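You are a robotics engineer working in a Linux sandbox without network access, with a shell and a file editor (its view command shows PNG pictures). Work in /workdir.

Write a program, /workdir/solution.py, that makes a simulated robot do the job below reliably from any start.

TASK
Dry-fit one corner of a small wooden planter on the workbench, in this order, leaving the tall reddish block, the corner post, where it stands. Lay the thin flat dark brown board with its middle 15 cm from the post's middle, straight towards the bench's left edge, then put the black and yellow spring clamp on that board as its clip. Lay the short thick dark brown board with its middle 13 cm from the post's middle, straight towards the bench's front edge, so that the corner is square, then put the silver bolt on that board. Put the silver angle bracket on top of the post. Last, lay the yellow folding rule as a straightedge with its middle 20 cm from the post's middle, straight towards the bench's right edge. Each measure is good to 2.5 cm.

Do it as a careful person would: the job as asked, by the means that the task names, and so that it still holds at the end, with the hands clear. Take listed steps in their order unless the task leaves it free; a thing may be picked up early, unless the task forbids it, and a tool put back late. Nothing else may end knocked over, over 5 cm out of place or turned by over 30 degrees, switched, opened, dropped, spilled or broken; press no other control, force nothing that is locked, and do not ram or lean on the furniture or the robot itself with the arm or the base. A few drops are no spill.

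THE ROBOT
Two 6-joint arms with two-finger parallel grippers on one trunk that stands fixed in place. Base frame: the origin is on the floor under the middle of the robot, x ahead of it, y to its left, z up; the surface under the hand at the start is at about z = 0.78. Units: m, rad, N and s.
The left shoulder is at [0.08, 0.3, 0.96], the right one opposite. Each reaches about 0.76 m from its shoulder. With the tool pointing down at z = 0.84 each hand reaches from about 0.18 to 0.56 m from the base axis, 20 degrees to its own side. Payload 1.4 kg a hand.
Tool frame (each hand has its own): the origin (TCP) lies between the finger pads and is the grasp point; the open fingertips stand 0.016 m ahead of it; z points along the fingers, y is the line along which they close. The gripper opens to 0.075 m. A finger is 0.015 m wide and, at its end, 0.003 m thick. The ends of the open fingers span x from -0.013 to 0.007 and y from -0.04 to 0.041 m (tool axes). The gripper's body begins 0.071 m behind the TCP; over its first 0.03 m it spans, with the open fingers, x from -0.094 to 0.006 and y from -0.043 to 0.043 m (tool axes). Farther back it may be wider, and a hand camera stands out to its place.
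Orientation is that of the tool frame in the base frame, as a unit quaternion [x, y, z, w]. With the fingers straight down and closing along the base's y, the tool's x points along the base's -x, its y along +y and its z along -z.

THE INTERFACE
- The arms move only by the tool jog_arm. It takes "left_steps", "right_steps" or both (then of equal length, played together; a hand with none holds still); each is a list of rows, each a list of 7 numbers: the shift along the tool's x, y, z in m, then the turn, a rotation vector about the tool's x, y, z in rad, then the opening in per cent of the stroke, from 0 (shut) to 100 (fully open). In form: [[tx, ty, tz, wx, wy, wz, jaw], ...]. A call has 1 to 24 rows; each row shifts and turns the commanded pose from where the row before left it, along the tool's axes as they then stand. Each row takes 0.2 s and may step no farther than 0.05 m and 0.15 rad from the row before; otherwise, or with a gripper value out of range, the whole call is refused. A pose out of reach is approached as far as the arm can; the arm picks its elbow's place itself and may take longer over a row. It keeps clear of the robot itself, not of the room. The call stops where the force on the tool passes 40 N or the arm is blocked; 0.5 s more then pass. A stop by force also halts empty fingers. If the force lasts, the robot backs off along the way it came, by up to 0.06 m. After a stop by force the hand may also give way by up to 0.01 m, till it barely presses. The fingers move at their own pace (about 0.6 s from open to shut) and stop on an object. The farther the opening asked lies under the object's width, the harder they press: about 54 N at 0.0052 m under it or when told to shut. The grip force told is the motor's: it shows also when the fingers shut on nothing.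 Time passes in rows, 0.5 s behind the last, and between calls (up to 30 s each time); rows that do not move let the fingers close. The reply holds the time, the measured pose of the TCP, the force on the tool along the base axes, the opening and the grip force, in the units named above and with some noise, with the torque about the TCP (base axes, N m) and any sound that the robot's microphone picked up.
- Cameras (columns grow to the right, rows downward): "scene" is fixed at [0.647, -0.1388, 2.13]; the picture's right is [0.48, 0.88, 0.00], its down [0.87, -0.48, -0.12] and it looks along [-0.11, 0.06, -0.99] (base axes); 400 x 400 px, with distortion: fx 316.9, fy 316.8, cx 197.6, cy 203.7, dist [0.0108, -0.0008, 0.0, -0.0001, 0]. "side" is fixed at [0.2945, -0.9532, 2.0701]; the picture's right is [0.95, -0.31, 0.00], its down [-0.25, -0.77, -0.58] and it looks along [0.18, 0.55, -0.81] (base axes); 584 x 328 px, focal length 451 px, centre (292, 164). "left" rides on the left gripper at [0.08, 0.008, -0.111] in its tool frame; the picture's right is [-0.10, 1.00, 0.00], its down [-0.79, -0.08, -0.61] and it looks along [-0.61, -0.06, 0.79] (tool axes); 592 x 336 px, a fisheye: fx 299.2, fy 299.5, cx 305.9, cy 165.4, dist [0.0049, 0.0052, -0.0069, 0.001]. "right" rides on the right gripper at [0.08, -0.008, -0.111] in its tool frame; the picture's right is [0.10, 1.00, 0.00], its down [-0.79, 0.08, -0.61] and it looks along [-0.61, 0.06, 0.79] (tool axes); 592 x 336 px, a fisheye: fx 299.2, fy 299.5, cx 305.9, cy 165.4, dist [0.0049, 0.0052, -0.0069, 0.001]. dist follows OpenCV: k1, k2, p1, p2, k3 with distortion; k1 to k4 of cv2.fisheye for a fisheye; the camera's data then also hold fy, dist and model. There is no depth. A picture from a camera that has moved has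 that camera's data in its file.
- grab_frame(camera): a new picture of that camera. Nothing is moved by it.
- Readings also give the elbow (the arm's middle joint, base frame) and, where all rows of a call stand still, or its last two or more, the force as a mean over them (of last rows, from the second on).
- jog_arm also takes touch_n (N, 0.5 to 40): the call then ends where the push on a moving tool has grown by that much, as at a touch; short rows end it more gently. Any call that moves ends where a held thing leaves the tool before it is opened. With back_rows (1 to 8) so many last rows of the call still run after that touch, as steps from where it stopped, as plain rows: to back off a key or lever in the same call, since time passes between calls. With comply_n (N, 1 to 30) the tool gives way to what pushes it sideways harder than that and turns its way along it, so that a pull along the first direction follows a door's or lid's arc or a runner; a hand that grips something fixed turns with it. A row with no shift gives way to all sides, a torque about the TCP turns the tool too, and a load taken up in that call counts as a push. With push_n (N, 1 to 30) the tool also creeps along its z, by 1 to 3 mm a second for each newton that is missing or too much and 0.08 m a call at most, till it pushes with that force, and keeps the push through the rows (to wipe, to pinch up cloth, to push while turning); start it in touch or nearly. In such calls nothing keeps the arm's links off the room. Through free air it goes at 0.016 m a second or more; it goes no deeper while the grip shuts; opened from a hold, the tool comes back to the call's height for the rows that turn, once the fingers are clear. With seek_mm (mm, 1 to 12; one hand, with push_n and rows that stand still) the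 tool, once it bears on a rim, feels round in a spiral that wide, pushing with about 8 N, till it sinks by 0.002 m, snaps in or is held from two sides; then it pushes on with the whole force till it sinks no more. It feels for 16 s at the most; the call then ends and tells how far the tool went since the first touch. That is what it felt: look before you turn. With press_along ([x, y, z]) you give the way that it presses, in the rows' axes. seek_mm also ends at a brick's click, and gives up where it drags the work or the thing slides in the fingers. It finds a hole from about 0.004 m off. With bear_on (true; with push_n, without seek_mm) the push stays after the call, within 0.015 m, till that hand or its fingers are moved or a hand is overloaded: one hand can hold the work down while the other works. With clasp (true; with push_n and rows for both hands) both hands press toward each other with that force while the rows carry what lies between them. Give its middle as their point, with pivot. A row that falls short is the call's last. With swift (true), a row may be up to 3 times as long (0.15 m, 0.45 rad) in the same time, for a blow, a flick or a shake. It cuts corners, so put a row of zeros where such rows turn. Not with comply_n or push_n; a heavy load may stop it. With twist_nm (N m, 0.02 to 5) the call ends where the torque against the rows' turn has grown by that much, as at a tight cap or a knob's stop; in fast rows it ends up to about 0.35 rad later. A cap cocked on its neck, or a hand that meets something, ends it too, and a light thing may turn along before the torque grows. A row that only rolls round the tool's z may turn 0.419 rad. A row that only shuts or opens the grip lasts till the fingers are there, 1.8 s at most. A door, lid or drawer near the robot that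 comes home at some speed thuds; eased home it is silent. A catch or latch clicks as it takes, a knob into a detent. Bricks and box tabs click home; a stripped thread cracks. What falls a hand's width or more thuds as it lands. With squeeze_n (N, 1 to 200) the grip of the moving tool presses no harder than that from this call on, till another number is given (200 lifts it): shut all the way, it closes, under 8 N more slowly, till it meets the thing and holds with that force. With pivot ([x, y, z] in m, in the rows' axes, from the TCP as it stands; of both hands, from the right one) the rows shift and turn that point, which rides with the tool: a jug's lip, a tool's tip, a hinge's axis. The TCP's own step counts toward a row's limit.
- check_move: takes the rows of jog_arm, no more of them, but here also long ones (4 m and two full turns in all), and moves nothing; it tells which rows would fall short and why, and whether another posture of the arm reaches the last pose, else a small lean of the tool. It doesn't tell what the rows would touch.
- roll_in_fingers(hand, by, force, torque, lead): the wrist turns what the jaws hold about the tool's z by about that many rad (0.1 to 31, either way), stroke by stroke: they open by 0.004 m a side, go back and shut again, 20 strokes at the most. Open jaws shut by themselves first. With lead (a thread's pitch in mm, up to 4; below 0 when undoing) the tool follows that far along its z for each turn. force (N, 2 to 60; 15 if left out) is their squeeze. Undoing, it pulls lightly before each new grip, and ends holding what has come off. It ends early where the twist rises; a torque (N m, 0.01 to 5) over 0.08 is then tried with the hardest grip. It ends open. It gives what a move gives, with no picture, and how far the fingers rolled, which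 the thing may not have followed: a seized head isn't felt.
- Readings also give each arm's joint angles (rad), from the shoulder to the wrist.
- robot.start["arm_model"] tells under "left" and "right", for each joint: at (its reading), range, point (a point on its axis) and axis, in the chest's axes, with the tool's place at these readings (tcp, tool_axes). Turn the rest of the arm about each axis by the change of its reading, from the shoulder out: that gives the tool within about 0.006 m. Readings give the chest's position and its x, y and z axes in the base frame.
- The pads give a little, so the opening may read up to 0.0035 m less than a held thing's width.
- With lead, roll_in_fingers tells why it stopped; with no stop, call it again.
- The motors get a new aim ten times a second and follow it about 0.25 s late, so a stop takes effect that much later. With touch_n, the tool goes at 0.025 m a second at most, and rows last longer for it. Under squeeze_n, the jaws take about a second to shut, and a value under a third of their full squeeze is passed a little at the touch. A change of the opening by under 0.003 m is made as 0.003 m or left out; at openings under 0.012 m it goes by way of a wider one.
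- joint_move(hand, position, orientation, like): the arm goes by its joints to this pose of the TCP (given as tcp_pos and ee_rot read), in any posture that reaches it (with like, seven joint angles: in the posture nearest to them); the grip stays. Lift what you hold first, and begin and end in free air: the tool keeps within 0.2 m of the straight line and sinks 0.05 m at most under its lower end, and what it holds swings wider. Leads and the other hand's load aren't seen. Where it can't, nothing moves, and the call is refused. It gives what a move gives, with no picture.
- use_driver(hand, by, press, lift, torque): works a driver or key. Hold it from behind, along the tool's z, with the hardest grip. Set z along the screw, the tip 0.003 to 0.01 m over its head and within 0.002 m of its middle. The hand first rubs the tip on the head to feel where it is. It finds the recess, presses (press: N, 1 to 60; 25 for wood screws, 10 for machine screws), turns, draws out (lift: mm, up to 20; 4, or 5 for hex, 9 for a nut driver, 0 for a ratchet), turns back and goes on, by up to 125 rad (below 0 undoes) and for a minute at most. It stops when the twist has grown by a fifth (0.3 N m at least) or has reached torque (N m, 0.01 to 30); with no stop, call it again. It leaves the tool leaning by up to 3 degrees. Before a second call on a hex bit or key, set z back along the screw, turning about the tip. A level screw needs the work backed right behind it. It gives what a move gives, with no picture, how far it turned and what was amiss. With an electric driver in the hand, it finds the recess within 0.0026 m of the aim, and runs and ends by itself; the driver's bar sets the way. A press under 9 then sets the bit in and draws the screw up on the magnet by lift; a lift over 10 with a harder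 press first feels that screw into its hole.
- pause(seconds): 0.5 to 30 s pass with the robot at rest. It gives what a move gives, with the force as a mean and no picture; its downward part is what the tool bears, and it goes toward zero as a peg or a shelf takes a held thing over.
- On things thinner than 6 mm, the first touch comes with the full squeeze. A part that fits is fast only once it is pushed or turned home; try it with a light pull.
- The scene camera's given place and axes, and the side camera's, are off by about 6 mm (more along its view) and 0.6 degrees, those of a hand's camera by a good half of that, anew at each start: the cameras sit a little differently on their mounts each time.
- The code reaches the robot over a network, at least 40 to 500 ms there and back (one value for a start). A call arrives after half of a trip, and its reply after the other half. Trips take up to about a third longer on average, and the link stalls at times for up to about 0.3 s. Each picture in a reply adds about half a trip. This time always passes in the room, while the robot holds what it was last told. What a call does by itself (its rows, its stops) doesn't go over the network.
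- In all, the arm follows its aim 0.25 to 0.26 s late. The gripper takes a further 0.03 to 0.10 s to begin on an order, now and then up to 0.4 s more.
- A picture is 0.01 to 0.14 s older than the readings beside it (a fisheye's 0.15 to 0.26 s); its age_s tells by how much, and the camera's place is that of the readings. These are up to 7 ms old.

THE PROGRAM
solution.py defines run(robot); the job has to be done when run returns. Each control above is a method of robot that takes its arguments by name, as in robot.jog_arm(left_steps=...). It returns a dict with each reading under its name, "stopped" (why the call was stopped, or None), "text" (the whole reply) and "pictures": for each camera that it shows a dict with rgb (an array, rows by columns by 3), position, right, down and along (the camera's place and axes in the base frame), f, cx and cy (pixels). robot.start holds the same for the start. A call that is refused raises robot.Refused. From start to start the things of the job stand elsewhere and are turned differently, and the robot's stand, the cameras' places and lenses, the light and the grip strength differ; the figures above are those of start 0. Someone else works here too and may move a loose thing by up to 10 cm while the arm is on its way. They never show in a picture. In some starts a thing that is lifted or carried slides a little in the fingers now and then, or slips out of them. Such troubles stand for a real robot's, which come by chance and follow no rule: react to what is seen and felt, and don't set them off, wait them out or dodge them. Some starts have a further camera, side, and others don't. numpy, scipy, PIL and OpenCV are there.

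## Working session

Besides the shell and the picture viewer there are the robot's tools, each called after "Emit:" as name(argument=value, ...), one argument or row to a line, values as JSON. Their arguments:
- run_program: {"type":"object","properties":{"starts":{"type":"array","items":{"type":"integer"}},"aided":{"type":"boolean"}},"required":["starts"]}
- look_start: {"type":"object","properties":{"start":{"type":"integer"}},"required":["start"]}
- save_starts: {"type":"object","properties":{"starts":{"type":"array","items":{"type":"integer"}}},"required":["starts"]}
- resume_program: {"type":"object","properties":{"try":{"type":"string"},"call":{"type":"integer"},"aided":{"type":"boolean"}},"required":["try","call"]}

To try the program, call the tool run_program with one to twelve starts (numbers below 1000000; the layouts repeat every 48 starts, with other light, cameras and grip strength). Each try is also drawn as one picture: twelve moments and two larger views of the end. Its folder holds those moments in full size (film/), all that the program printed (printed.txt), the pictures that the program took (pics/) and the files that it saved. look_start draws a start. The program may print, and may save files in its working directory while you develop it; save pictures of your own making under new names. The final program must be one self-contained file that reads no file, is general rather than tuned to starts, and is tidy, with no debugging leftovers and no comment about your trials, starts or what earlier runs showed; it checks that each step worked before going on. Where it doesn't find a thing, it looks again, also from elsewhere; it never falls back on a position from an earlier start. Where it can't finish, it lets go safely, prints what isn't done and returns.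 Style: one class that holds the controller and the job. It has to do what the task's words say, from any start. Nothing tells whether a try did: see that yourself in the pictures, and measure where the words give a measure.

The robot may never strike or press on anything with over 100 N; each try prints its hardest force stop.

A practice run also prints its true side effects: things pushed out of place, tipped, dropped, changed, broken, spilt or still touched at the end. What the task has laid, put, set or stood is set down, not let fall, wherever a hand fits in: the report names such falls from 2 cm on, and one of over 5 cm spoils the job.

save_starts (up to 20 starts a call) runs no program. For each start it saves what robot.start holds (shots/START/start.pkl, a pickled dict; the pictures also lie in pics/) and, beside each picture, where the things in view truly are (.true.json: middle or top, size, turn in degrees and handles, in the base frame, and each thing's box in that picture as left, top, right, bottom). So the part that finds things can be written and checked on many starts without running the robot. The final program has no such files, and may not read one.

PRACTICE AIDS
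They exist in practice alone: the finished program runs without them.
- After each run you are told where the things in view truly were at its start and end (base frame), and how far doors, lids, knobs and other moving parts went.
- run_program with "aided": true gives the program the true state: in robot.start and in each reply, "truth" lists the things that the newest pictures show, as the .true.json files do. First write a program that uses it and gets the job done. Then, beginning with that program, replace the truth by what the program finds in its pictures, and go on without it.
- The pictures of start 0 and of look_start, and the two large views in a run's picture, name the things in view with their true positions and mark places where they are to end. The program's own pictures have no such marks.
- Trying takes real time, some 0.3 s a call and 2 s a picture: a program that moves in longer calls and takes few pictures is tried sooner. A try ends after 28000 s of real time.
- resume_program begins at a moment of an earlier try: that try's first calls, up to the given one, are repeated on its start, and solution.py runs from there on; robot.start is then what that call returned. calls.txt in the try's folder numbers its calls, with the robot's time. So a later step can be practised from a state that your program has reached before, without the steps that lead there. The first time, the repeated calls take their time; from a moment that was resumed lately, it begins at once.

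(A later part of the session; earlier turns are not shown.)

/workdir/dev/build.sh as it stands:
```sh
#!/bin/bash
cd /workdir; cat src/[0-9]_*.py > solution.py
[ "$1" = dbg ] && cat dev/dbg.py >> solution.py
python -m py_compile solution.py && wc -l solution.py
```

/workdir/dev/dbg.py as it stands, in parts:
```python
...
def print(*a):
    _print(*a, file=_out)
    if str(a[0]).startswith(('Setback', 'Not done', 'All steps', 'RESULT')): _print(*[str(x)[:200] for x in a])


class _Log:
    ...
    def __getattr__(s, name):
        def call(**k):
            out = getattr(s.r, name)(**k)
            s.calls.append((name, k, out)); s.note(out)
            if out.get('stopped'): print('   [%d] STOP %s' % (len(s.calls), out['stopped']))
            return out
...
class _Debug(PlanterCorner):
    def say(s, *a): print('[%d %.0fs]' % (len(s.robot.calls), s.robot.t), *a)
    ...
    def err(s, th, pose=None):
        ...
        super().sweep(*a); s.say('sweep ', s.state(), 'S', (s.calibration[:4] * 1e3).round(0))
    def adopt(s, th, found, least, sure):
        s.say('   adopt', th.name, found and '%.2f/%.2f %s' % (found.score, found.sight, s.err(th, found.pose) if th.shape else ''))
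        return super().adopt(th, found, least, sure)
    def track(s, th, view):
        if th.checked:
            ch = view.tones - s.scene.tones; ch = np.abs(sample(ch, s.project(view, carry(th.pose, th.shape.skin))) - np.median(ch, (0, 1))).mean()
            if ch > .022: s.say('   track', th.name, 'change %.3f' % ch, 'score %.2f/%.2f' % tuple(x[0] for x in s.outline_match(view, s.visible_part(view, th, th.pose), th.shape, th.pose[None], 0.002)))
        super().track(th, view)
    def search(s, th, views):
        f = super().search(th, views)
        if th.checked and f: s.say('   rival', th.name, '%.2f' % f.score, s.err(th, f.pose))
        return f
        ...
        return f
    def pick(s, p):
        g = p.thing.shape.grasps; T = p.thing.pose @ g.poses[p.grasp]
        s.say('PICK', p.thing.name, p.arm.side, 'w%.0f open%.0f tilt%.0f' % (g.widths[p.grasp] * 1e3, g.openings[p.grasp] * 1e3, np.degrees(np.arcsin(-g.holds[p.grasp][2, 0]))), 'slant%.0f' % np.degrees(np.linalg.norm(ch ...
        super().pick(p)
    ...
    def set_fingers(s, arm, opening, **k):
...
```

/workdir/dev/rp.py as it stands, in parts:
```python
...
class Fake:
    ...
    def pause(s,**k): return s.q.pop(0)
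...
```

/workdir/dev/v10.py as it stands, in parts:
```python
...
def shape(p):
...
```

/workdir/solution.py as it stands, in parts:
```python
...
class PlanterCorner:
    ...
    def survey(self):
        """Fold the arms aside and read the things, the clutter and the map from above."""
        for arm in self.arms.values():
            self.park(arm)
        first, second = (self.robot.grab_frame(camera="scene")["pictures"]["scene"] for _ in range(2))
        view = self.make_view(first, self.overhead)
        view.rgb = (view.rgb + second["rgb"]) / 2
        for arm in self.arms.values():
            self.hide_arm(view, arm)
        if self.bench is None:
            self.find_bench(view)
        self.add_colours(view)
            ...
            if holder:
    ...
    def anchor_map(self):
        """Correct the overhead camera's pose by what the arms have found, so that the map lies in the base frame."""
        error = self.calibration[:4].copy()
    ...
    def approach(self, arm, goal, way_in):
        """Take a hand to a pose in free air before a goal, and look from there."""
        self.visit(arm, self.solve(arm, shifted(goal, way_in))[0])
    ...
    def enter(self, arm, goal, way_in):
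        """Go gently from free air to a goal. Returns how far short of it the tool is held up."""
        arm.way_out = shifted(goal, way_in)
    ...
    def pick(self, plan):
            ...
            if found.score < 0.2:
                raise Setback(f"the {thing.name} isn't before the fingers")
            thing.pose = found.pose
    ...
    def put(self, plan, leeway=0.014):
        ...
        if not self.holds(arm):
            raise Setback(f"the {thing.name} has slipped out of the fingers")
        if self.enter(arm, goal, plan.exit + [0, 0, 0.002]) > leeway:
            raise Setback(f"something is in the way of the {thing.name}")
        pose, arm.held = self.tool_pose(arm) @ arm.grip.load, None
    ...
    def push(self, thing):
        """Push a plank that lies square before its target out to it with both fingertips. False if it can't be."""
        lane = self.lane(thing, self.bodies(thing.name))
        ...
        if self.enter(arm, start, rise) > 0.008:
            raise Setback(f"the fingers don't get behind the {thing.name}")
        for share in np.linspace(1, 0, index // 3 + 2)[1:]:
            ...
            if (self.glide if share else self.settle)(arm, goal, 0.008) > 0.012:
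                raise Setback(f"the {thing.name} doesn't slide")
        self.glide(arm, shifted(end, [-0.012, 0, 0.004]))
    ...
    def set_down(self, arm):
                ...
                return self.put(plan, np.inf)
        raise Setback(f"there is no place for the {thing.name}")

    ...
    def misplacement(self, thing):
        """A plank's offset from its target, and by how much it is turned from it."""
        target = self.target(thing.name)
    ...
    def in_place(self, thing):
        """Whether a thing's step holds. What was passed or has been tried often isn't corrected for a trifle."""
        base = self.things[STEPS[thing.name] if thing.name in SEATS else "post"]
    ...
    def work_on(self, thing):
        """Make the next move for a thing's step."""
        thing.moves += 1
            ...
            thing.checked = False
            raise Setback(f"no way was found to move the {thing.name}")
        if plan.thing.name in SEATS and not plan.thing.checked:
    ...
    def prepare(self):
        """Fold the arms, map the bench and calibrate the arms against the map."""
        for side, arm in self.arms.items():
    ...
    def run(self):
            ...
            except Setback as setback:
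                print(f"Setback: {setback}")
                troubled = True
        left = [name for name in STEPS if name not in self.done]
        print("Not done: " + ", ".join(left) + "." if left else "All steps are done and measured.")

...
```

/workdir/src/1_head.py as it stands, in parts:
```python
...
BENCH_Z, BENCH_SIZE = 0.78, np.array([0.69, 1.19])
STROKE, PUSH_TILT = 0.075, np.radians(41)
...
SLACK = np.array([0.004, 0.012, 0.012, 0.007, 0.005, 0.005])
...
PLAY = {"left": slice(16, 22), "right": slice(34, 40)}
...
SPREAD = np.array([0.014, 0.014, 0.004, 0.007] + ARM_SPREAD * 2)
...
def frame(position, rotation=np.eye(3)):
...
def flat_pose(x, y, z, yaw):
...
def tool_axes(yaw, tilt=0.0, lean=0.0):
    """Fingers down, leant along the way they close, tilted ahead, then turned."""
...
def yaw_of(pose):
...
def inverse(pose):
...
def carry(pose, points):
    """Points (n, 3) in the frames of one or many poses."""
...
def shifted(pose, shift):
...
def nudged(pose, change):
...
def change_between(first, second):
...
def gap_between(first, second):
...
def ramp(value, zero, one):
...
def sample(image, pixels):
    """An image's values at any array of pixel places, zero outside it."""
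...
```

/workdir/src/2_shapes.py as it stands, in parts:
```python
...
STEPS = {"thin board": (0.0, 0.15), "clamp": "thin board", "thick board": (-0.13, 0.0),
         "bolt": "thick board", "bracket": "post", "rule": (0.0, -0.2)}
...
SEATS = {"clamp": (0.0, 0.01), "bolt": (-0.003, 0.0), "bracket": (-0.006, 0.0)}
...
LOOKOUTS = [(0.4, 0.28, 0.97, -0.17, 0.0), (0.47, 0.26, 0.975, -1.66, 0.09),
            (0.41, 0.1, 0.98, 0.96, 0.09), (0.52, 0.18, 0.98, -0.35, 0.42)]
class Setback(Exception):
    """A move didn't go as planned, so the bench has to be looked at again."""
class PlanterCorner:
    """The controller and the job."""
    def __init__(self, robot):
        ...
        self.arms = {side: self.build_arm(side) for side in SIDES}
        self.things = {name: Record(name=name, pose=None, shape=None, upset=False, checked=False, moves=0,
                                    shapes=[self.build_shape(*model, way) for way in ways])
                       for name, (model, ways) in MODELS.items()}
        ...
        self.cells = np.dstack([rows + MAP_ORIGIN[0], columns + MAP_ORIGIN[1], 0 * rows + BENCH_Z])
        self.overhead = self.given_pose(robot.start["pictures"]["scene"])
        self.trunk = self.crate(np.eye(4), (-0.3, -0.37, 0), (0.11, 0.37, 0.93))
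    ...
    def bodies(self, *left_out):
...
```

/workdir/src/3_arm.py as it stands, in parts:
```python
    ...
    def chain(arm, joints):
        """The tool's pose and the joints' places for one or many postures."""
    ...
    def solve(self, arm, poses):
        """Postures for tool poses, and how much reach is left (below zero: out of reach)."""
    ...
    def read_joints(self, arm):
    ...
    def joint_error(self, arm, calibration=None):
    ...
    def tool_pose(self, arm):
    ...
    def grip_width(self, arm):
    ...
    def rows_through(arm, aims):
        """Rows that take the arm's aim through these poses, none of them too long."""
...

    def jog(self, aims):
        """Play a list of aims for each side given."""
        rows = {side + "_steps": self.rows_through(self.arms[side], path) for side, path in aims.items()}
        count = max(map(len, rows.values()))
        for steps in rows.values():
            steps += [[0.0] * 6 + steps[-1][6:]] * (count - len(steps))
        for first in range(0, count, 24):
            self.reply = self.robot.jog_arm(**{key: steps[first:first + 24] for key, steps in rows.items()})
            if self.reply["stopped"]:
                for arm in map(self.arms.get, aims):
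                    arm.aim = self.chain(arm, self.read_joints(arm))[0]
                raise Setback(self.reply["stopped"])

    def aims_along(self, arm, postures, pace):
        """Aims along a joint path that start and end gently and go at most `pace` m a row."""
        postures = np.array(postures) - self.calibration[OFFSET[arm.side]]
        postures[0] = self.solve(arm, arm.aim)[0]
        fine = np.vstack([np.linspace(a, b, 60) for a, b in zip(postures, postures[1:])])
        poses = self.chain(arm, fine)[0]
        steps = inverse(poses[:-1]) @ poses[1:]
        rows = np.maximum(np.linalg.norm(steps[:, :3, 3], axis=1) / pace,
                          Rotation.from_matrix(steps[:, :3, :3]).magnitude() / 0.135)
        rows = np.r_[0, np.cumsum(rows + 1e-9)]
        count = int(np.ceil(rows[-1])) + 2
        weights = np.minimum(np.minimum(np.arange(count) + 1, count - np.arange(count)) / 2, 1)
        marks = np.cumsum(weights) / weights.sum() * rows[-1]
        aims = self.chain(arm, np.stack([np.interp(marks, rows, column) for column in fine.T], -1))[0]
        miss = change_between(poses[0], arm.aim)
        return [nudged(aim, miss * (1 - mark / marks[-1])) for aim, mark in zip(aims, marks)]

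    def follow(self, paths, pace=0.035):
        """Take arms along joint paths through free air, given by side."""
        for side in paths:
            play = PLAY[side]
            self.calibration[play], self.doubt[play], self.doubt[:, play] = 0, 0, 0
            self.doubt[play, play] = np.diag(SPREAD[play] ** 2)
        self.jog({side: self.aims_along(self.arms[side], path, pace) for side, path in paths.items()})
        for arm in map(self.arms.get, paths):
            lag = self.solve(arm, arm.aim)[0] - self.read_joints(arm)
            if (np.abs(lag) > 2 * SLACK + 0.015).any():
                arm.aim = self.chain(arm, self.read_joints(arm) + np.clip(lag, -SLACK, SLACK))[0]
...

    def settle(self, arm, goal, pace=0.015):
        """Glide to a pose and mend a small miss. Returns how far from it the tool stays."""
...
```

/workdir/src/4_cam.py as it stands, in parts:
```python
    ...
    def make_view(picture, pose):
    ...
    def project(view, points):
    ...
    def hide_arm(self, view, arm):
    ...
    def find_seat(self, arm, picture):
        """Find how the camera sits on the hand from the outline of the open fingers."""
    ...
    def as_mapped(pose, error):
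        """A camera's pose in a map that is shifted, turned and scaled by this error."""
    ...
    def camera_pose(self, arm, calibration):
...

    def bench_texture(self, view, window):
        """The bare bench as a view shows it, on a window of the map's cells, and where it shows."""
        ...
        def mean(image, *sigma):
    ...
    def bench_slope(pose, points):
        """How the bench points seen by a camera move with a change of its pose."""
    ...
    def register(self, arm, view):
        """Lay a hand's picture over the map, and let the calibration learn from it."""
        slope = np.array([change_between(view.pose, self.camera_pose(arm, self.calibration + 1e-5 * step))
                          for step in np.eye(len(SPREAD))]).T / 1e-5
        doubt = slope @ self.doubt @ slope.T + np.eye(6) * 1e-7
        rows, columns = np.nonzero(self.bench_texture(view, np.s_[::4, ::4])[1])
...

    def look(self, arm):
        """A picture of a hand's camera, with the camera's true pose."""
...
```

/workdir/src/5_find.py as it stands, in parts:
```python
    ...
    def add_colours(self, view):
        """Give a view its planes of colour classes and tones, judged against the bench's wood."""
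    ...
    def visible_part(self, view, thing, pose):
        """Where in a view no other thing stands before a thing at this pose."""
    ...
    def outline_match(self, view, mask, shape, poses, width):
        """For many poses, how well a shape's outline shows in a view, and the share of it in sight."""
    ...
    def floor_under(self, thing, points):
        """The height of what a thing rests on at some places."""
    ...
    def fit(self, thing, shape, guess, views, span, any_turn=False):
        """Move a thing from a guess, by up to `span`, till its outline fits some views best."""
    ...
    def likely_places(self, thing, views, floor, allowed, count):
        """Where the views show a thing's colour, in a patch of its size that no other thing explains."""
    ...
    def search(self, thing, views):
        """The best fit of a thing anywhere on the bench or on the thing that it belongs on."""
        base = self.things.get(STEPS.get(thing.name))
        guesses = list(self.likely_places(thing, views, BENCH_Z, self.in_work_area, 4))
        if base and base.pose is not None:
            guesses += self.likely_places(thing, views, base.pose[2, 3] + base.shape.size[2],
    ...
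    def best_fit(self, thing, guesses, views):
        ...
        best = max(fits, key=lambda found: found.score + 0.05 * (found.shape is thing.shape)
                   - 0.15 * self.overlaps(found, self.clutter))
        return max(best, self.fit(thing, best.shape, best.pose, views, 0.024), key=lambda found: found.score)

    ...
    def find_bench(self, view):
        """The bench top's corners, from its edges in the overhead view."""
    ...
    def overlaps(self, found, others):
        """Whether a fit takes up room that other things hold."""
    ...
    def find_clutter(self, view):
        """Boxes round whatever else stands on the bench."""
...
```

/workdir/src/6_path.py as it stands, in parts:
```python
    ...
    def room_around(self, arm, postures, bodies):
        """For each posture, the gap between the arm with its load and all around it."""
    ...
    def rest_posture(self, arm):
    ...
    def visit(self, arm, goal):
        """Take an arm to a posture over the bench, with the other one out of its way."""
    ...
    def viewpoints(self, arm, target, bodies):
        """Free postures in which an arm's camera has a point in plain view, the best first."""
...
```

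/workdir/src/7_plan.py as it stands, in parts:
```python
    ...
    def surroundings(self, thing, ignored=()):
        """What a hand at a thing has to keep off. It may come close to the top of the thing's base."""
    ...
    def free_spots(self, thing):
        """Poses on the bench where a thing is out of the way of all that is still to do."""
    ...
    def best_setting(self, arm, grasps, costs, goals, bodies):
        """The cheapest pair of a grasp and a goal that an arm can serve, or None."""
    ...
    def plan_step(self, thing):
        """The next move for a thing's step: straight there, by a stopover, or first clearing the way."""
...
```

```bash
cd /workdir && python - <<'EOF'
p='src/3_arm.py'; s=open(p).read()
a=s.index('    def jog(self'); b=s.index('    def settle')
s=s[:a]+'''    def jog(self, aims):
        """Play a list of aims for each side given."""
        rows = {side + "_steps": self.rows_through(self.arms[side], path) for side, path in aims.items()}
        count = max(map(len, rows.values()))
        for steps in rows.values():
            steps += [[0.0] * 6 + steps[-1][6:]] * (count - len(steps))
        for first in range(0, count, 24):
            try:
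                self.reply = self.robot.jog_arm(**{key: steps[first:first + 24] for key, steps in rows.items()})
                trouble = self.reply["stopped"]
            except self.robot.Refused as refusal:
                trouble = str(refusal)
            if trouble:
                for arm in map(self.arms.get, aims):
                    arm.aim = self.chain(arm, self.read_joints(arm))[0]
                raise Setback(trouble)

    def paced(self, arm, postures, pace):
        """A posture for each row of a joint path that starts and ends gently and goes at most `pace` m a row."""
        fine = np.vstack([np.linspace(a, b, 30) for a, b in zip(postures, postures[1:])])
        shifts = np.linalg.norm(np.diff(self.chain(arm, fine)[0][:, :3, 3], axis=0), axis=1)
        rows = np.r_[0, np.cumsum(np.maximum(shifts, np.abs(np.diff(fine, axis=0)).max(1) / 3.5) / pace + 1e-9)]
        count = int(rows[-1]) + 2
        weights = np.minimum(np.minimum(np.arange(count) + 1, count - np.arange(count)) / 2, 1)
        marks = np.cumsum(weights) / weights.sum() * rows[-1]
        return np.stack([np.interp(marks, rows, column) for column in fine.T], -1)

    def follow(self, paths, pace=0.035):
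        """Take arms along joint paths through free air, given by side."""
        aims = {}
        for side, path in paths.items():
            arm, play = self.arms[side], PLAY[side]
            self.calibration[play], self.doubt[play], self.doubt[:, play] = 0, 0, 0
            self.doubt[play, play] = np.diag(SPREAD[play] ** 2)
            path = np.vstack([self.solve(arm, arm.aim)[0], path[1:] - self.joint_error(arm)])
            aims[side] = self.chain(arm, self.paced(arm, path, pace))[0]
        self.jog(aims)
        for arm in map(self.arms.get, paths):
            lag = self.solve(arm, arm.aim)[0] - self.read_joints(arm)
            if (np.abs(lag) > 2 * SLACK + 0.015).any():
                arm.aim = self.chain(arm, self.read_joints(arm) + np.clip(lag, -SLACK, SLACK))[0]

    def glide(self, arm, goal, pace=0.015):
        """Move the tool straight to a pose near by, aiming ahead of each joint by its slack."""
        start, read = self.tool_pose(arm), self.read_joints(arm)
        line = np.array([nudged(start, share * change_between(start, goal)) for share in np.linspace(0, 1, 12)])
        postures = self.paced(arm, self.solve(arm, line)[0] - self.joint_error(arm), pace)
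        lag, way = self.solve(arm, arm.aim)[0] - read, np.sign(postures[-1] - read)
        moving = ramp(np.abs(postures[-1] - read), 0.0, SLACK / 2)
        lead = moving * way * np.maximum(way * lag, SLACK) + (1 - moving) * np.clip(lag, -SLACK, SLACK)
        self.jog({arm.side: self.chain(arm, postures + lead)[0]})
        return gap_between(self.tool_pose(arm), goal)

'''+s[b:]
s=s.replace("path[1:] - self.joint_error(arm)","np.array(path[1:]) - self.joint_error(arm)")
open(p,'w').write(s)

p='src/4_cam.py'; s=open(p).read()
s=s.replace('''    def bench_texture(self, view, window):''','''    def camera_slope(self, arm):
        """How a hand camera's pose changes with the calibration."""
        pose = self.camera_pose(arm, self.calibration)
        return np.array([change_between(pose, self.camera_pose(arm, self.calibration + 1e-5 * step))
                         for step in np.eye(len(SPREAD))]).T / 1e-5

    def bench_texture(self, view, window):''')
s=s.replace('''        slope = np.array([change_between(view.pose, self.camera_pose(arm, self.calibration + 1e-5 * step))
                          for step in np.eye(len(SPREAD))]).T / 1e-5
''','''        slope = self.camera_slope(arm)
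''')
s=s.replace('''    def look(self, arm):''','''    def reconcile(self, arm, view, thing, found):
        """Share the gap between a thing's known place and where a hand sees it between that thing and the calibration."""
        middle = carry(found.pose, [(0, 0, thing.shape.size[2] / 4)])
        slope, known = self.bench_slope(view.pose, middle)[0] @ self.camera_slope(arm), 0.004 ** 2
        unseen = found.pose[:2, :2] * (0.001 + 0.15 * thing.shape.size[:2] * (1 - found.sight))
        pull = np.linalg.solve(known * np.eye(2) + slope @ self.doubt @ slope.T + unseen @ unseen.T,
                               (found.pose - thing.pose)[:2, 3])
        self.calibration -= self.doubt @ slope.T @ pull
        thing.pose = flat_pose(*(thing.pose[:2, 3] + known * pull), thing.pose[2, 3], yaw_of(found.pose))

    def look(self, arm):''')
open(p,'w').write(s)

p='src/2_shapes.py'; s=open(p).read()
s=s.replace('''Record(name=name, pose=None, shape=None, upset=False, checked=False, moves=0,
                                    shapes=''','''Record(name=name, pose=None, shape=None, checked=False, touched=False, upset=False,
                                    moves=0, misses=[], shapes=''')
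open(p,'w').write(s)

p='src/5_find.py'; s=open(p).read()
s=s.replace('''        guesses = list(self.likely_places(thing, views, BENCH_Z, self.in_work_area, 4))
        if base and base.pose is not None:''','''        guesses = list(self.likely_places(thing, views, BENCH_Z, self.in_work_area, 4 + len(thing.misses)))
        if base and base.pose is not None and thing.touched:''')
s=s.replace('''                   - 0.15 * self.overlaps(found, self.clutter))''','''                   - 0.15 * self.overlaps(found, self.clutter)
                   - 0.1 * sum(gap_between(found.pose, miss) < 0.025 for miss in thing.misses))''')
open(p,'w').write(s)
EOF
cat > src/8_job.py <<'EOF'
    # ------------------------------------------------------------------ looking around

    @staticmethod
    def adopt(thing, found, sure):
        """Believe a fit, and count it as checked from a score on. Without a fair fit the thing is lost."""
        if found and found.score > 0.2:
            thing.pose, thing.shape, thing.checked = found.pose, found.shape, found.score > sure
        else:
            thing.pose, thing.checked = None, False

    def track(self, thing, view):
        """Find a thing in an overhead view. A known pose stands unless the view has changed and shows a better one."""
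        known = thing.pose is not None and (thing.checked or thing.name in SEATS)
        if known:
            change = view.tones - self.scene.tones
            change = sample(change, self.project(view, carry(thing.pose, thing.shape.skin))) - np.median(change, (0, 1))
            (score,), (sight,) = self.outline_match(view, self.visible_part(view, thing, thing.pose),
                                                    thing.shape, thing.pose[None], 0.002)
            if np.abs(change).mean() < 0.03 or sight < 0.2:
                return
        found = self.search(thing, [view])
        if not known or max(found.score - 0.15 if found else 0, 0.12) > score:
            self.adopt(thing, found, np.inf if thing.name in SEATS else 0.5)

    def survey(self):
        """Fold the arms aside and read the things, the clutter and the map from above."""
        for arm in self.arms.values():
            self.attempt(self.park, arm)
        first, second = (self.robot.grab_frame(camera="scene")["pictures"]["scene"] for _ in range(2))
        view = self.make_view(first, self.overhead)
        view.rgb = (view.rgb + second["rgb"]) / 2
        for arm in self.arms.values():
            self.hide_arm(view, arm)
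        if self.bench is None:
            self.find_bench(view)
        self.add_colours(view)
        for thing in self.things.values():
            self.track(thing, view)
        self.find_clutter(view)
        grey, shown = self.bench_texture(view, np.s_[:, :])
        self.scene, self.map = view, Record(grey=grey, shown=shown)

    def sweep(self, scatter, close_views=()):
        """Look over the bench with both hands, for the calibration and for all things in doubt."""
        views = []
        for arm, lookout in product(self.arms.values(), LOOKOUTS):
            x, y, z, yaw, tilt = lookout + scatter * self.random.normal(0, [0.02, 0.04, 0.0, 0.4, 0.1])
            posture, reach = self.solve(arm, frame([x, y * arm.sign, z], tool_axes(yaw * arm.sign, tilt)))
            free = reach > 0.003 and self.room_around(arm, posture[None], self.bodies())[0] > 0.03
            if free and self.attempt(self.visit, arm, posture):
                views.append(self.look(arm))
        views = [self.scene, *close_views] + [view for view in views if view.registered]
        for thing in self.things.values():
            if not thing.checked:
                self.adopt(thing, self.search(thing, views), np.inf if thing.touched else 0.33)
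            elif thing.name == "post":
                self.adopt(thing, self.fit(thing, thing.shape, thing.pose, views, 0.009), 0.33)

    def anchor_map(self):
        """Correct the overhead camera's pose by what the arms have found, so that the map lies in the base frame."""
        error = self.calibration[:4].copy()
        self.overhead = self.as_mapped(self.overhead, -error)
        self.bench = tuple(corner - error[:2] for corner in self.bench)
        for body in self.bodies():
            body.pose = self.as_mapped(body.pose, -error)
        self.doubt -= self.doubt[:, :4] @ np.linalg.solve(self.doubt[:4, :4], self.doubt[:4])
        self.calibration[:4] = self.doubt[:4] = self.doubt[:, :4] = 0

    def inspect(self, thing):
        """Make sure of a thing's pose with a hand's camera, from several sides if need be, or else look for it."""
        target, views, tried = thing.pose[:3, 3] + [0, 0, thing.shape.size[2] / 2], [], []
        blinds = [body for body in self.bodies(thing.name) if body.name != STEPS[thing.name]]
        for arm in sorted(self.arms.values(), key=lambda arm: np.linalg.norm(self.tool_pose(arm)[:3, 3] - target)):
            for posture, eye in zip(*self.viewpoints(arm, target, blinds)):
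                if len(views) > 2 or len(tried) > 5 or any(np.linalg.norm(eye - other) < 0.08 for other in tried):
                    continue
                tried.append(eye)
                if self.attempt(self.visit, arm, posture):
                    views.append(self.look(arm))
                    found = self.best_fit(thing, [thing.pose], views)
                    if found and found.score > 0.45 - 0.05 * len(views) + 0.08 * (found.shape is not thing.shapes[0]):
                        thing.misses = []
                        return self.adopt(thing, found, 0.0)
        print(f"The {thing.name} isn't where it seemed to be.")
        thing.misses.append(thing.pose)
        thing.pose, thing.upset = None, thing.touched or len(thing.misses) > 1
        self.survey()
        return self.sweep(1.0, views)

    # ------------------------------------------------------------------ handling

    def approach(self, arm, goal, way_in):
        """Take a hand to a pose in free air before a goal, and look from there."""
        self.visit(arm, self.solve(arm, shifted(goal, way_in))[0])
        return self.look(arm)

    def enter(self, arm, goal, way_in):
        """Go gently from free air to a goal. Returns how far short of it the tool is held up."""
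        arm.way_out = shifted(goal, way_in)
        self.settle(arm, arm.way_out)
        return self.settle(arm, goal, 0.006)

    def withdraw(self, arm):
        goal, arm.way_out = arm.way_out, None
        if goal is not None and self.glide(arm, goal, 0.01) > 0.007:
            self.glide(arm, goal, 0.01)

    def holds(self, arm):
        return abs(self.grip_width(arm) + 0.001 - arm.grip.width) < 0.002 + 0.18 * arm.grip.width

    def pick(self, plan):
        arm, thing, grasps = plan.arm, plan.thing, plan.thing.shape.grasps
        grasp, arm.opening = grasps.poses[plan.grasp], grasps.openings[plan.grasp]
        arm.grip = Record(choice=plan.grasp, width=grasps.widths[plan.grasp], opening=arm.opening)
        view = self.approach(arm, thing.pose @ grasp, plan.entry)
        found, thing.checked = self.fit(thing, thing.shape, thing.pose, [view], 0.009), False
        if found.sight > 0.25:
            if found.score < 0.2:
                raise Setback(f"the {thing.name} isn't before the fingers")
            self.reconcile(arm, view, thing, found)
        goal, upset = thing.pose @ grasp, thing.upset
        thing.touched = thing.upset = True
        if self.enter(arm, goal, plan.entry) < 0.008:
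            miss = (inverse(goal) @ self.tool_pose(arm))[:3, 3] * [1, 0, 1]
            self.set_fingers(arm, 0.0)
            if self.holds(arm):
                arm.held, arm.grip.load, thing.upset = thing, inverse(grasps.holds[plan.grasp] @ frame(miss)), upset
                return self.withdraw(arm)
        grasps.costs += 3 * (np.abs(grasps.poses - grasp).max((1, 2)) < 0.25)
        raise Setback(f"the fingers didn't get hold of the {thing.name}")

    def put(self, plan, leeway=0.014):
        arm, thing = plan.arm, plan.arm.held
        goal = shifted(plan.goal @ inverse(arm.grip.load), [0, 0, -0.002])
        self.approach(arm, goal, plan.exit)
        if not self.holds(arm):
            raise Setback(f"the {thing.name} has slipped out of the fingers")
        if self.enter(arm, goal, plan.exit + [0, 0, 0.002]) > leeway:
            raise Setback(f"something is in the way of the {thing.name}")
        self.release(arm)

    def release(self, arm):
        pose, thing, arm.held = self.tool_pose(arm) @ arm.grip.load, arm.held, None
        thing.pose = flat_pose(*pose[:2, 3], self.floor_under(thing, pose[:3, 3]), yaw_of(pose))
        self.set_fingers(arm, arm.grip.opening)
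        self.withdraw(arm)

    def push(self, thing):
        """Push a plank that lies square before its target out to it with both fingertips. False if it can't be."""
        lane = self.lane(thing, self.bodies(thing.name))
        (back, aside), askew = self.misplacement(thing)
        index = round(-back / 0.01)
        if not 0 < index < len(lane.poses) or np.isinf(lane.pushing[index]) or abs(aside) > 0.011 or askew > 0.2:
            return False
        arm, rise = lane.arm, np.array([0, 0, 0.05])
        start, end = shifted(lane.tools[[index + 2, 0]], [0, aside, 0])
        arm.opening, thing.checked, thing.touched = STROKE, False, True
        self.approach(arm, start, rise)
        if self.enter(arm, start, rise) > 0.008:
            raise Setback(f"the fingers don't get behind the {thing.name}")
        for share in np.linspace(1, 0, index // 3 + 2)[1:]:
            goal = shifted(end, share * (start - end)[:3, 3])
            arm.way_out = shifted(goal, rise - [0.03, 0, 0])
            if (self.glide if share else self.settle)(arm, goal, 0.008) > 0.012:
                raise Setback(f"the {thing.name} doesn't slide")
        self.glide(arm, shifted(end, [-0.012, 0, 0.004]))
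        self.withdraw(arm)
        thing.pose = self.target(thing.name)
        return True

    # ------------------------------------------------------------------ setbacks

    def attempt(self, move, *arguments):
        """Make a move and tell whether it worked. If it didn't, leave the hands empty and in free air."""
        try:
            move(*arguments)
            return True
        except Setback as setback:
            print(f"Setback: {setback}")
        for unload in (self.set_aside, self.set_aside, self.lower, self.lower):
            with suppress(Setback):
                self.recover(unload)
                break
        return False

    def recover(self, unload):
        """Note what has slipped, open empty fingers, back out, and unload what is still held."""
        self.reply = self.robot.pause(seconds=1.0)
        for arm in self.arms.values():
            if arm.held and not self.holds(arm):
                arm.held.pose, arm.held.upset, arm.held = None, True, None
                if arm.way_out is None:
                    arm.way_out = shifted(self.tool_pose(arm), [-0.01, 0, 0.03])
            if not arm.held and not arm.opening:
                self.set_fingers(arm, arm.grip.opening)
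            self.withdraw(arm)
            if arm.held:
                unload(arm)

    def set_aside(self, arm):
        """Put what a hand holds on a free spot."""
        thing, grasps = arm.held, arm.held.shape.grasps
        costs = np.where(np.arange(len(grasps.costs)) == arm.grip.choice, 0, np.inf)
        plan = self.best_setting(arm, grasps, costs, self.free_spots(thing), self.surroundings(thing))
        if plan is None:
            raise Setback(f"there is no place for the {thing.name}")
        self.put(plan, np.inf)

    def lower(self, arm):
        """Lower what a hand holds till it rests on something, and let go."""
        tool = self.tool_pose(arm)
        height = carry(tool @ arm.grip.load, arm.held.shape.skin)[:, 2].min() - BENCH_Z
        with suppress(Setback):
            for share in np.linspace(0, 1, int(abs(height) / 0.015) + 2)[1:]:
                if self.glide(arm, shifted(tool, [0, 0, -share * height]), 0.006) > 0.008:
                    break
        arm.way_out = tool
        self.release(arm)

    # ------------------------------------------------------------------ the job

    def misplacement(self, thing):
        """A plank's offset from its target, and by how much it is turned from it."""
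        target = self.target(thing.name)
        return (thing.pose - target)[:2, 3], abs((yaw_of(thing.pose) - yaw_of(target) + np.pi / 2) % np.pi - np.pi / 2)

    def in_place(self, thing):
        """Whether a thing's step holds. What was passed or has been tried often isn't corrected for a trifle."""
        base = self.things[STEPS[thing.name] if thing.name in SEATS else "post"]
        if thing.pose is None or base.pose is None:
            return False
        if thing.name in SEATS:
            seat = carry(inverse(base.pose) @ thing.pose, [(*SEATS[thing.name], 0)])[0]
            return thing.checked and seat[2] > 0.01 and (np.abs(seat[:2]) < base.shape.size[:2] / 2 - 0.008).all()
        offset, askew = self.misplacement(thing)
        slack = 1.5 if thing.name in self.done or thing.moves > 3 else 1.0
        return np.linalg.norm(offset) < 0.014 * slack and askew < 0.14 * slack and thing.shape is thing.shapes[0]

    def next_step(self):
        return next((name for name in STEPS if name not in self.done), None)

    def settle_doubts(self):
        """Look for what is lost and look closely at what is unsure, a few times at the most."""
        for _ in range(5):
            lost = [thing for thing in self.things.values() if thing.pose is None and len(thing.misses) < 5]
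            unsure = [thing for thing in map(self.things.get, SEATS)
                      if thing.pose is not None and not thing.checked and len(thing.misses) < 5]
            if lost:
                for thing in lost:
                    thing.upset = thing.touched or bool(thing.misses)
                    thing.misses.append(np.eye(4))
                self.sweep(1.0)
            elif unsure:
                self.inspect(unsure[0])

    def work_on(self, thing):
        """Make the next move for a thing's step."""
        if thing.name not in SEATS and self.push(thing):
            return
        plan = self.plan_step(thing)
        if plan is None:
            thing.checked = False
            raise Setback(f"no way was found to move the {thing.name}")
        self.pick(plan)
        self.put(plan)
        if plan.thing.name in SEATS:
            self.inspect(plan.thing)

    def prepare(self):
        """Fold the arms, map the bench and calibrate the arms against the map."""
        for side, arm in self.arms.items():
            self.find_seat(arm, self.robot.start["pictures"][side])
        self.attempt(self.follow, {
            side: [self.posture(arm), self.solve(arm, shifted(self.tool_pose(arm), [-0.03, 0, 0.07]))[0], self.rest_posture(arm)]
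            for side, arm in self.arms.items()})
        self.survey()
        self.sweep(0.0)
        self.anchor_map()

    def run(self):
        self.prepare()
        while True:
            self.survey()
            self.settle_doubts()
            self.done = {name for name in STEPS if self.in_place(self.things[name])}
            thing = self.things.get(self.next_step())
            if thing is None or thing.pose is None or self.things["post"].pose is None or thing.moves > 11:
                break
            thing.moves += 1
            self.attempt(self.work_on, thing)
        for arm in self.arms.values():
            self.attempt(self.park, arm)
        left = [name for name in STEPS if name not in self.done]
        print("Not done: " + ", ".join(left) + "." if left else "All steps are done and measured.")


def run(robot):
    PlanterCorner(robot).run()
EOF
python - <<'EOF'
p='/workdir/dev/dbg.py'; s=open(p).read()
s=s.replace("def adopt(s, th, found, least, sure):","def adopt(s, th, found, sure):").replace("super().adopt(th, found, least, sure)","super().adopt(th, found, sure)")
s=s.replace("('Setback', 'Not done',","('Setback', 'The ', 'Not done',")
s=s.replace("        if th.checked:\n            ch =","        if th.pose is not None and (th.checked or th.name in SEATS):\n            ch =").replace("if ch > .022:","if ch > .03:")
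s=s.replace("        if th.checked and f: s.say('   rival'","        if th.pose is not None and (th.checked or th.name in SEATS) and f: s.say('   rival'")
s=s.replace("    def pick(s, p):","""    def reconcile(s, arm, view, th, found):
        before = s.tool_pose(arm); super().reconcile(arm, view, th, found)
        s.say('   reconciled', s.err(th), 'tool', ((s.tool_pose(arm) - before)[:3, 3] * 1e3).round(1))
    def best_fit(s, th, guesses, views):
        f = super().best_fit(th, guesses, views)
        if len(guesses) == 1 and views[0].fisheye: s.say('   inspect', th.name, len(views), f and '%.2f/%.2f %s' % (f.score, f.sight, s.err(th, f.pose)))
        return f
    def pick(s, p):""")
s=s.replace("            if out.get('stopped'): print(","            if out.get('stopped'): print('Setback (stop at call %d)' % len(s.calls)); print(")
open(p,'w').write(s)
EOF
dev/build.sh dbg
```

```text
1617 solution.py
```

```bash
cd /workdir && python - <<'EOF'
p='src/8_job.py'; s=open(p).read()
a=s.index('    def settle_doubts'); b=s.index('    def work_on')
s=s[:a]+'''    def settle_doubts(self):
        """Look for what is lost and look closely at what is unsure, a few times at the most."""
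        for thing in self.things.values():
            while (thing.pose is None or thing.name in SEATS and not thing.checked) and thing.looks < 6:
                thing.looks += 1
                if thing.pose is None:
                    thing.upset = thing.touched or thing.looks > 2
                    self.sweep(1.0)
                else:
                    self.inspect(thing)

'''+s[b:]
s=s.replace("thing.misses = []\n","thing.looks, thing.misses = 0, []\n")
s=s.replace("thing.touched or len(thing.misses) > 1","thing.touched or thing.looks > 2")
open(p,'w').write(s)
p='src/2_shapes.py'; s=open(p).read()
s=s.replace("moves=0, misses=[], shapes=","moves=0, looks=0, misses=[], shapes=")
open(p,'w').write(s)
EOF
dev/build.sh dbg
```

```text
1614 solution.py
```

Emit:
run_program(
  starts=[27,16,3,9],
  aided=true,
)

```text
start 27: the program ran to its end; ended at 936 s after 384 calls; force stops 0; side effects: none; picture: runs/011_start27/film.png
truly, at the start (base frame, m): walnut offcut middle [0.442, 0.035, 0.79], turned -90.0 degrees; workbench top top [0.71, 0.11, 0.78], turned -90.0 degrees; spring clamp middle [0.586, 0.201, 0.792], turned 110.0 degrees; walnut offcut middle [0.544, -0.206, 0.8], turned 0.0 degrees; bolt middle [0.618, -0.376, 0.789], turned -85.0 degrees; angle bracket middle [0.652, -0.115, 0.81], turned 43.0 degrees; cherry block middle [0.541, -0.095, 0.845], turned -90.0 degrees; folding rule middle [0.439, -0.392, 0.797], turned -90.0 degrees; left bench drawer middle [0.575, 0.372, 0.645], slid to 0.0 (shut 0.0, open 0.36); wood screw middle [0.706, 0.303, 0.809], turned -48.0 degrees; peg holder middle [0.7, 0.371, 0.826], turned -85.0 degrees; right bench drawer middle [0.575, -0.153, 0.645], slid to 0.0 (shut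 0.0, open 0.36); wood screw middle [0.694, 0.439, 0.809], turned -85.0 degrees; pencil middle [0.801, -0.43, 0.784], turned -90.0 degrees; wood screw middle [0.729, 0.587, 0.809], turned -47.0 degrees
truly, at the end (base frame, m): walnut offcut middle [0.541, 0.055, 0.79], turned -90.0 degrees; workbench top top [0.71, 0.11, 0.78], turned -90.0 degrees; spring clamp middle [0.542, 0.042, 0.812], turned 180.0 degrees; walnut offcut middle [0.411, -0.092, 0.8], turned 180.0 degrees; bolt middle [0.418, -0.094, 0.829], turned -1.0 degrees; angle bracket middle [0.652, -0.115, 0.81], turned 43.0 degrees; cherry block middle [0.541, -0.095, 0.845], turned -90.0 degrees; folding rule middle [0.439, -0.392, 0.797], turned -90.0 degrees
truly, parts that move: left bench drawer slides from 0 (shut) to 360 (open) mm: 0 at the start, 0 to 0 on the way, 0 at the end; right bench drawer slides from 0 (shut) to 360 (open) mm: 0 at the start, 0 to 0 on the way, 0 at the end; clamp pad slides from -18 (shut) to 120 (open) mm: -0 at the start, -0 to -0 on the way, -0 at the end; clamp screw turns from 0 (shut) to 360 (open) degrees: -0 at the start, -0 to -0 on the way, -0 at the end
The bracket isn't where it seemed to be.
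The bracket isn't where it seemed to be.
The bracket isn't where it seemed to be.
Setback: the fingers didn't get hold of the bracket
Setback: the bracket isn't before the fingers
Setback: the bracket isn't before the fingers
Setback: the bracket isn't before the fingers
Setback: the bracket isn't before the fingers
Setback: the bracket isn't before the fingers
Setback: the bracket isn't before the fingers
Setback: the bracket isn't before the fingers
Setback: the bracket isn't before the fingers
Setback: the bracket isn't before the fingers
Setback: the bracket isn't before the fingers
Setback: the bracket isn't before the fingers
Not done: bracket, rule.
RESULT post 0 | thin  0,0,0d,h20 clamp 1,-13,z22 thick -0,3,0d,h40 bolt 7,-2,z29 brack 111,-20,z-35 rule -102,-97,0d,h34

start 16: the program ran to its end; ended at 484 s after 246 calls; force stops 0; side effects: none; picture: runs/011_start16/film.png
truly, at the start (base frame, m): walnut offcut middle [0.407, 0.099, 0.79], turned -90.0 degrees; workbench top top [0.61, 0.06, 0.78], turned -90.0 degrees; spring clamp middle [0.457, 0.296, 0.792], turned 170.0 degrees; walnut offcut middle [0.381, -0.064, 0.8], turned 0.0 degrees; bolt middle [0.598, -0.32, 0.789], turned -151.0 degrees; angle bracket middle [0.577, -0.087, 0.81], turned 167.0 degrees; cherry block middle [0.66, 0.044, 0.845], turned -90.0 degrees; folding rule middle [0.407, -0.298, 0.797], turned -90.0 degrees; wood screw middle [0.606, 0.354, 0.809], turned -48.0 degrees; left bench drawer middle [0.475, 0.322, 0.645], slid to 0.0 (shut 0.0, open 0.36); peg holder middle [0.6, 0.422, 0.826], turned -85.0 degrees; right bench drawer middle [0.475, -0.203, 0.645], slid to 0.0 (shut 0.0, open 0.36); wood screw middle [0.594, 0.49, 0.809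], turned -85.0 degrees; pencil middle [0.701, -0.48, 0.784], turned -90.0 degrees; wood screw middle [0.629, 0.638, 0.809], turned -47.0 degrees
truly, at the end (base frame, m): walnut offcut middle [0.66, 0.191, 0.79], turned -91.0 degrees; workbench top top [0.61, 0.06, 0.78], turned -90.0 degrees; spring clamp middle [0.661, 0.175, 0.812], turned -179.0 degrees; walnut offcut middle [0.525, 0.043, 0.8], turned -1.0 degrees; bolt middle [0.523, 0.046, 0.829], turned -172.0 degrees; angle bracket middle [0.647, 0.037, 0.94], turned 109.0 degrees; cherry block middle [0.66, 0.044, 0.845], turned -90.0 degrees; folding rule middle [0.658, -0.156, 0.797], turned 90.0 degrees
truly, parts that move: left bench drawer slides from 0 (shut) to 360 (open) mm: 0 at the start, 0 to 0 on the way, 0 at the end; right bench drawer slides from 0 (shut) to 360 (open) mm: 0 at the start, 0 to 0 on the way, 0 at the end; clamp pad slides from -18 (shut) to 120 (open) mm: -0 at the start, -0 to -0 on the way, -0 at the end; clamp screw turns from 0 (shut) to 360 (open) degrees: -0 at the start, -0 to -0 on the way, -0 at the end; light switch turns from -25 (shut) to 25 (open) degrees: 25 at the start, 25 to 25 on the way, 25 at the end
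Setback: the fingers didn't get hold of the bracket
All steps are done and measured.
RESULT post 0 | thin  0,-3,-1d,h20 clamp 1,-16,z22 thick -5,-1,-1d,h40 bolt -2,3,z29 brack -13,-7,z95 rule -2,0,0d,h34

start 3: the program ran to its end; ended at 479 s after 217 calls; force stops 0; side effects: none; picture: runs/011_start3/film.png
truly, at the start (base frame, m): walnut offcut middle [0.36, 0.252, 0.79], turned -90.0 degrees; workbench top top [0.66, 0.11, 0.78], turned -90.0 degrees; spring clamp middle [0.512, 0.174, 0.792], turned 127.0 degrees; walnut offcut middle [0.543, -0.096, 0.8], turned 0.0 degrees; bolt middle [0.562, -0.298, 0.789], turned -111.0 degrees; angle bracket middle [0.658, -0.177, 0.81], turned -103.0 degrees; cherry block middle [0.573, -0.006, 0.845], turned -90.0 degrees; folding rule middle [0.395, -0.266, 0.797], turned -90.0 degrees; wood screw middle [0.656, 0.376, 0.809], turned -48.0 degrees; left bench drawer middle [0.525, 0.372, 0.645], slid to 0.0 (shut 0.0, open 0.36); peg holder middle [0.65, 0.444, 0.826], turned -85.0 degrees; right bench drawer middle [0.525, -0.153, 0.645], slid to 0.0 (shut 0.0, open 0.36); wood screw middle [0.644, 0.512, 0.809], turned -85.0 degrees; pencil middle [0.751, -0.43, 0.784], turned -90.0 degrees
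truly, at the end (base frame, m): walnut offcut middle [0.578, 0.146, 0.79], turned -91.0 degrees; workbench top top [0.66, 0.11, 0.78], turned -90.0 degrees; spring clamp middle [0.574, 0.135, 0.812], turned 178.0 degrees; walnut offcut middle [0.445, 0.004, 0.8], turned 179.0 degrees; bolt middle [0.439, 0.01, 0.829], turned 179.0 degrees; angle bracket middle [0.582, -0.005, 0.94], turned -59.0 degrees; cherry block middle [0.573, -0.006, 0.845], turned -90.0 degrees; folding rule middle [0.57, -0.206, 0.797], turned 89.0 degrees
truly, parts that move: left bench drawer slides from 0 (shut) to 360 (open) mm: 0 at the start, 0 to 0 on the way, 0 at the end; right bench drawer slides from 0 (shut) to 360 (open) mm: 0 at the start, 0 to 0 on the way, 0 at the end; clamp screw turns from 0 (shut) to 360 (open) degrees: -0 at the start, -0 to -0 on the way, -0 at the end; clamp pad slides from -18 (shut) to 120 (open) mm: -0 at the start, -0 to -0 on the way, -0 at the end
All steps are done and measured.
RESULT post 0 | thin  5,2,-1d,h20 clamp -4,-11,z22 thick 2,10,-1d,h40 bolt -6,6,z29 brack 9,1,z95 rule -3,0,-1d,h34

start 9: the program ran to its end; ended at 796 s after 424 calls; force stops 0; side effects: none; picture: runs/011_start9/film.png
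truly, at the start (base frame, m): walnut offcut middle [0.481, 0.094, 0.79], turned -90.0 degrees; workbench top top [0.71, 0.06, 0.78], turned -90.0 degrees; spring clamp middle [0.662, 0.234, 0.792], turned 8.0 degrees; walnut offcut middle [0.429, -0.186, 0.8], turned 0.0 degrees; bolt middle [0.69, -0.29, 0.789], turned -103.0 degrees; angle bracket middle [0.715, -0.096, 0.81], turned -64.0 degrees; cherry block middle [0.576, 0.06, 0.845], turned -90.0 degrees; folding rule middle [0.474, -0.436, 0.797], turned -90.0 degrees; left bench drawer middle [0.575, 0.322, 0.645], slid to 0.0 (shut 0.0, open 0.36); right bench drawer middle [0.575, -0.203, 0.645], slid to 0.0 (shut 0.0, open 0.36); peg holder middle [0.733, 0.37, 0.826], turned -85.0 degrees
truly, at the end (base frame, m): walnut offcut middle [0.557, 0.249, 0.79], turned -89.0 degrees; workbench top top [0.71, 0.06, 0.78], turned -90.0 degrees; spring clamp middle [0.553, 0.259, 0.812], turned 1.0 degrees; walnut offcut middle [0.427, 0.096, 0.8], turned 179.0 degrees; bolt middle [0.439, 0.093, 0.829], turned -2.0 degrees; angle bracket middle [0.565, 0.093, 0.94], turned -21.0 degrees; cherry block middle [0.554, 0.095, 0.845], turned -88.0 degrees; folding rule middle [0.554, -0.105, 0.797], turned 89.0 degrees
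truly, parts that move: left bench drawer slides from 0 (shut) to 360 (open) mm: 0 at the start, 0 to 0 on the way, 0 at the end; right bench drawer slides from 0 (shut) to 360 (open) mm: 0 at the start, 0 to 0 on the way, 0 at the end; clamp screw turns from 0 (shut) to 360 (open) degrees: -0 at the start, -0 to -0 on the way, -0 at the end; clamp pad slides from -18 (shut) to 120 (open) mm: -0 at the start, -0 to -0 on the way, -0 at the end
Setback: something is in the way of the bracket
All steps are done and measured.
RESULT post 41 | thin  3,4,1d,h20 clamp -4,10,z22 thick 3,1,-1d,h40 bolt 12,-3,z29 brack 11,-2,z95 rule 0,0,-1d,h34
```

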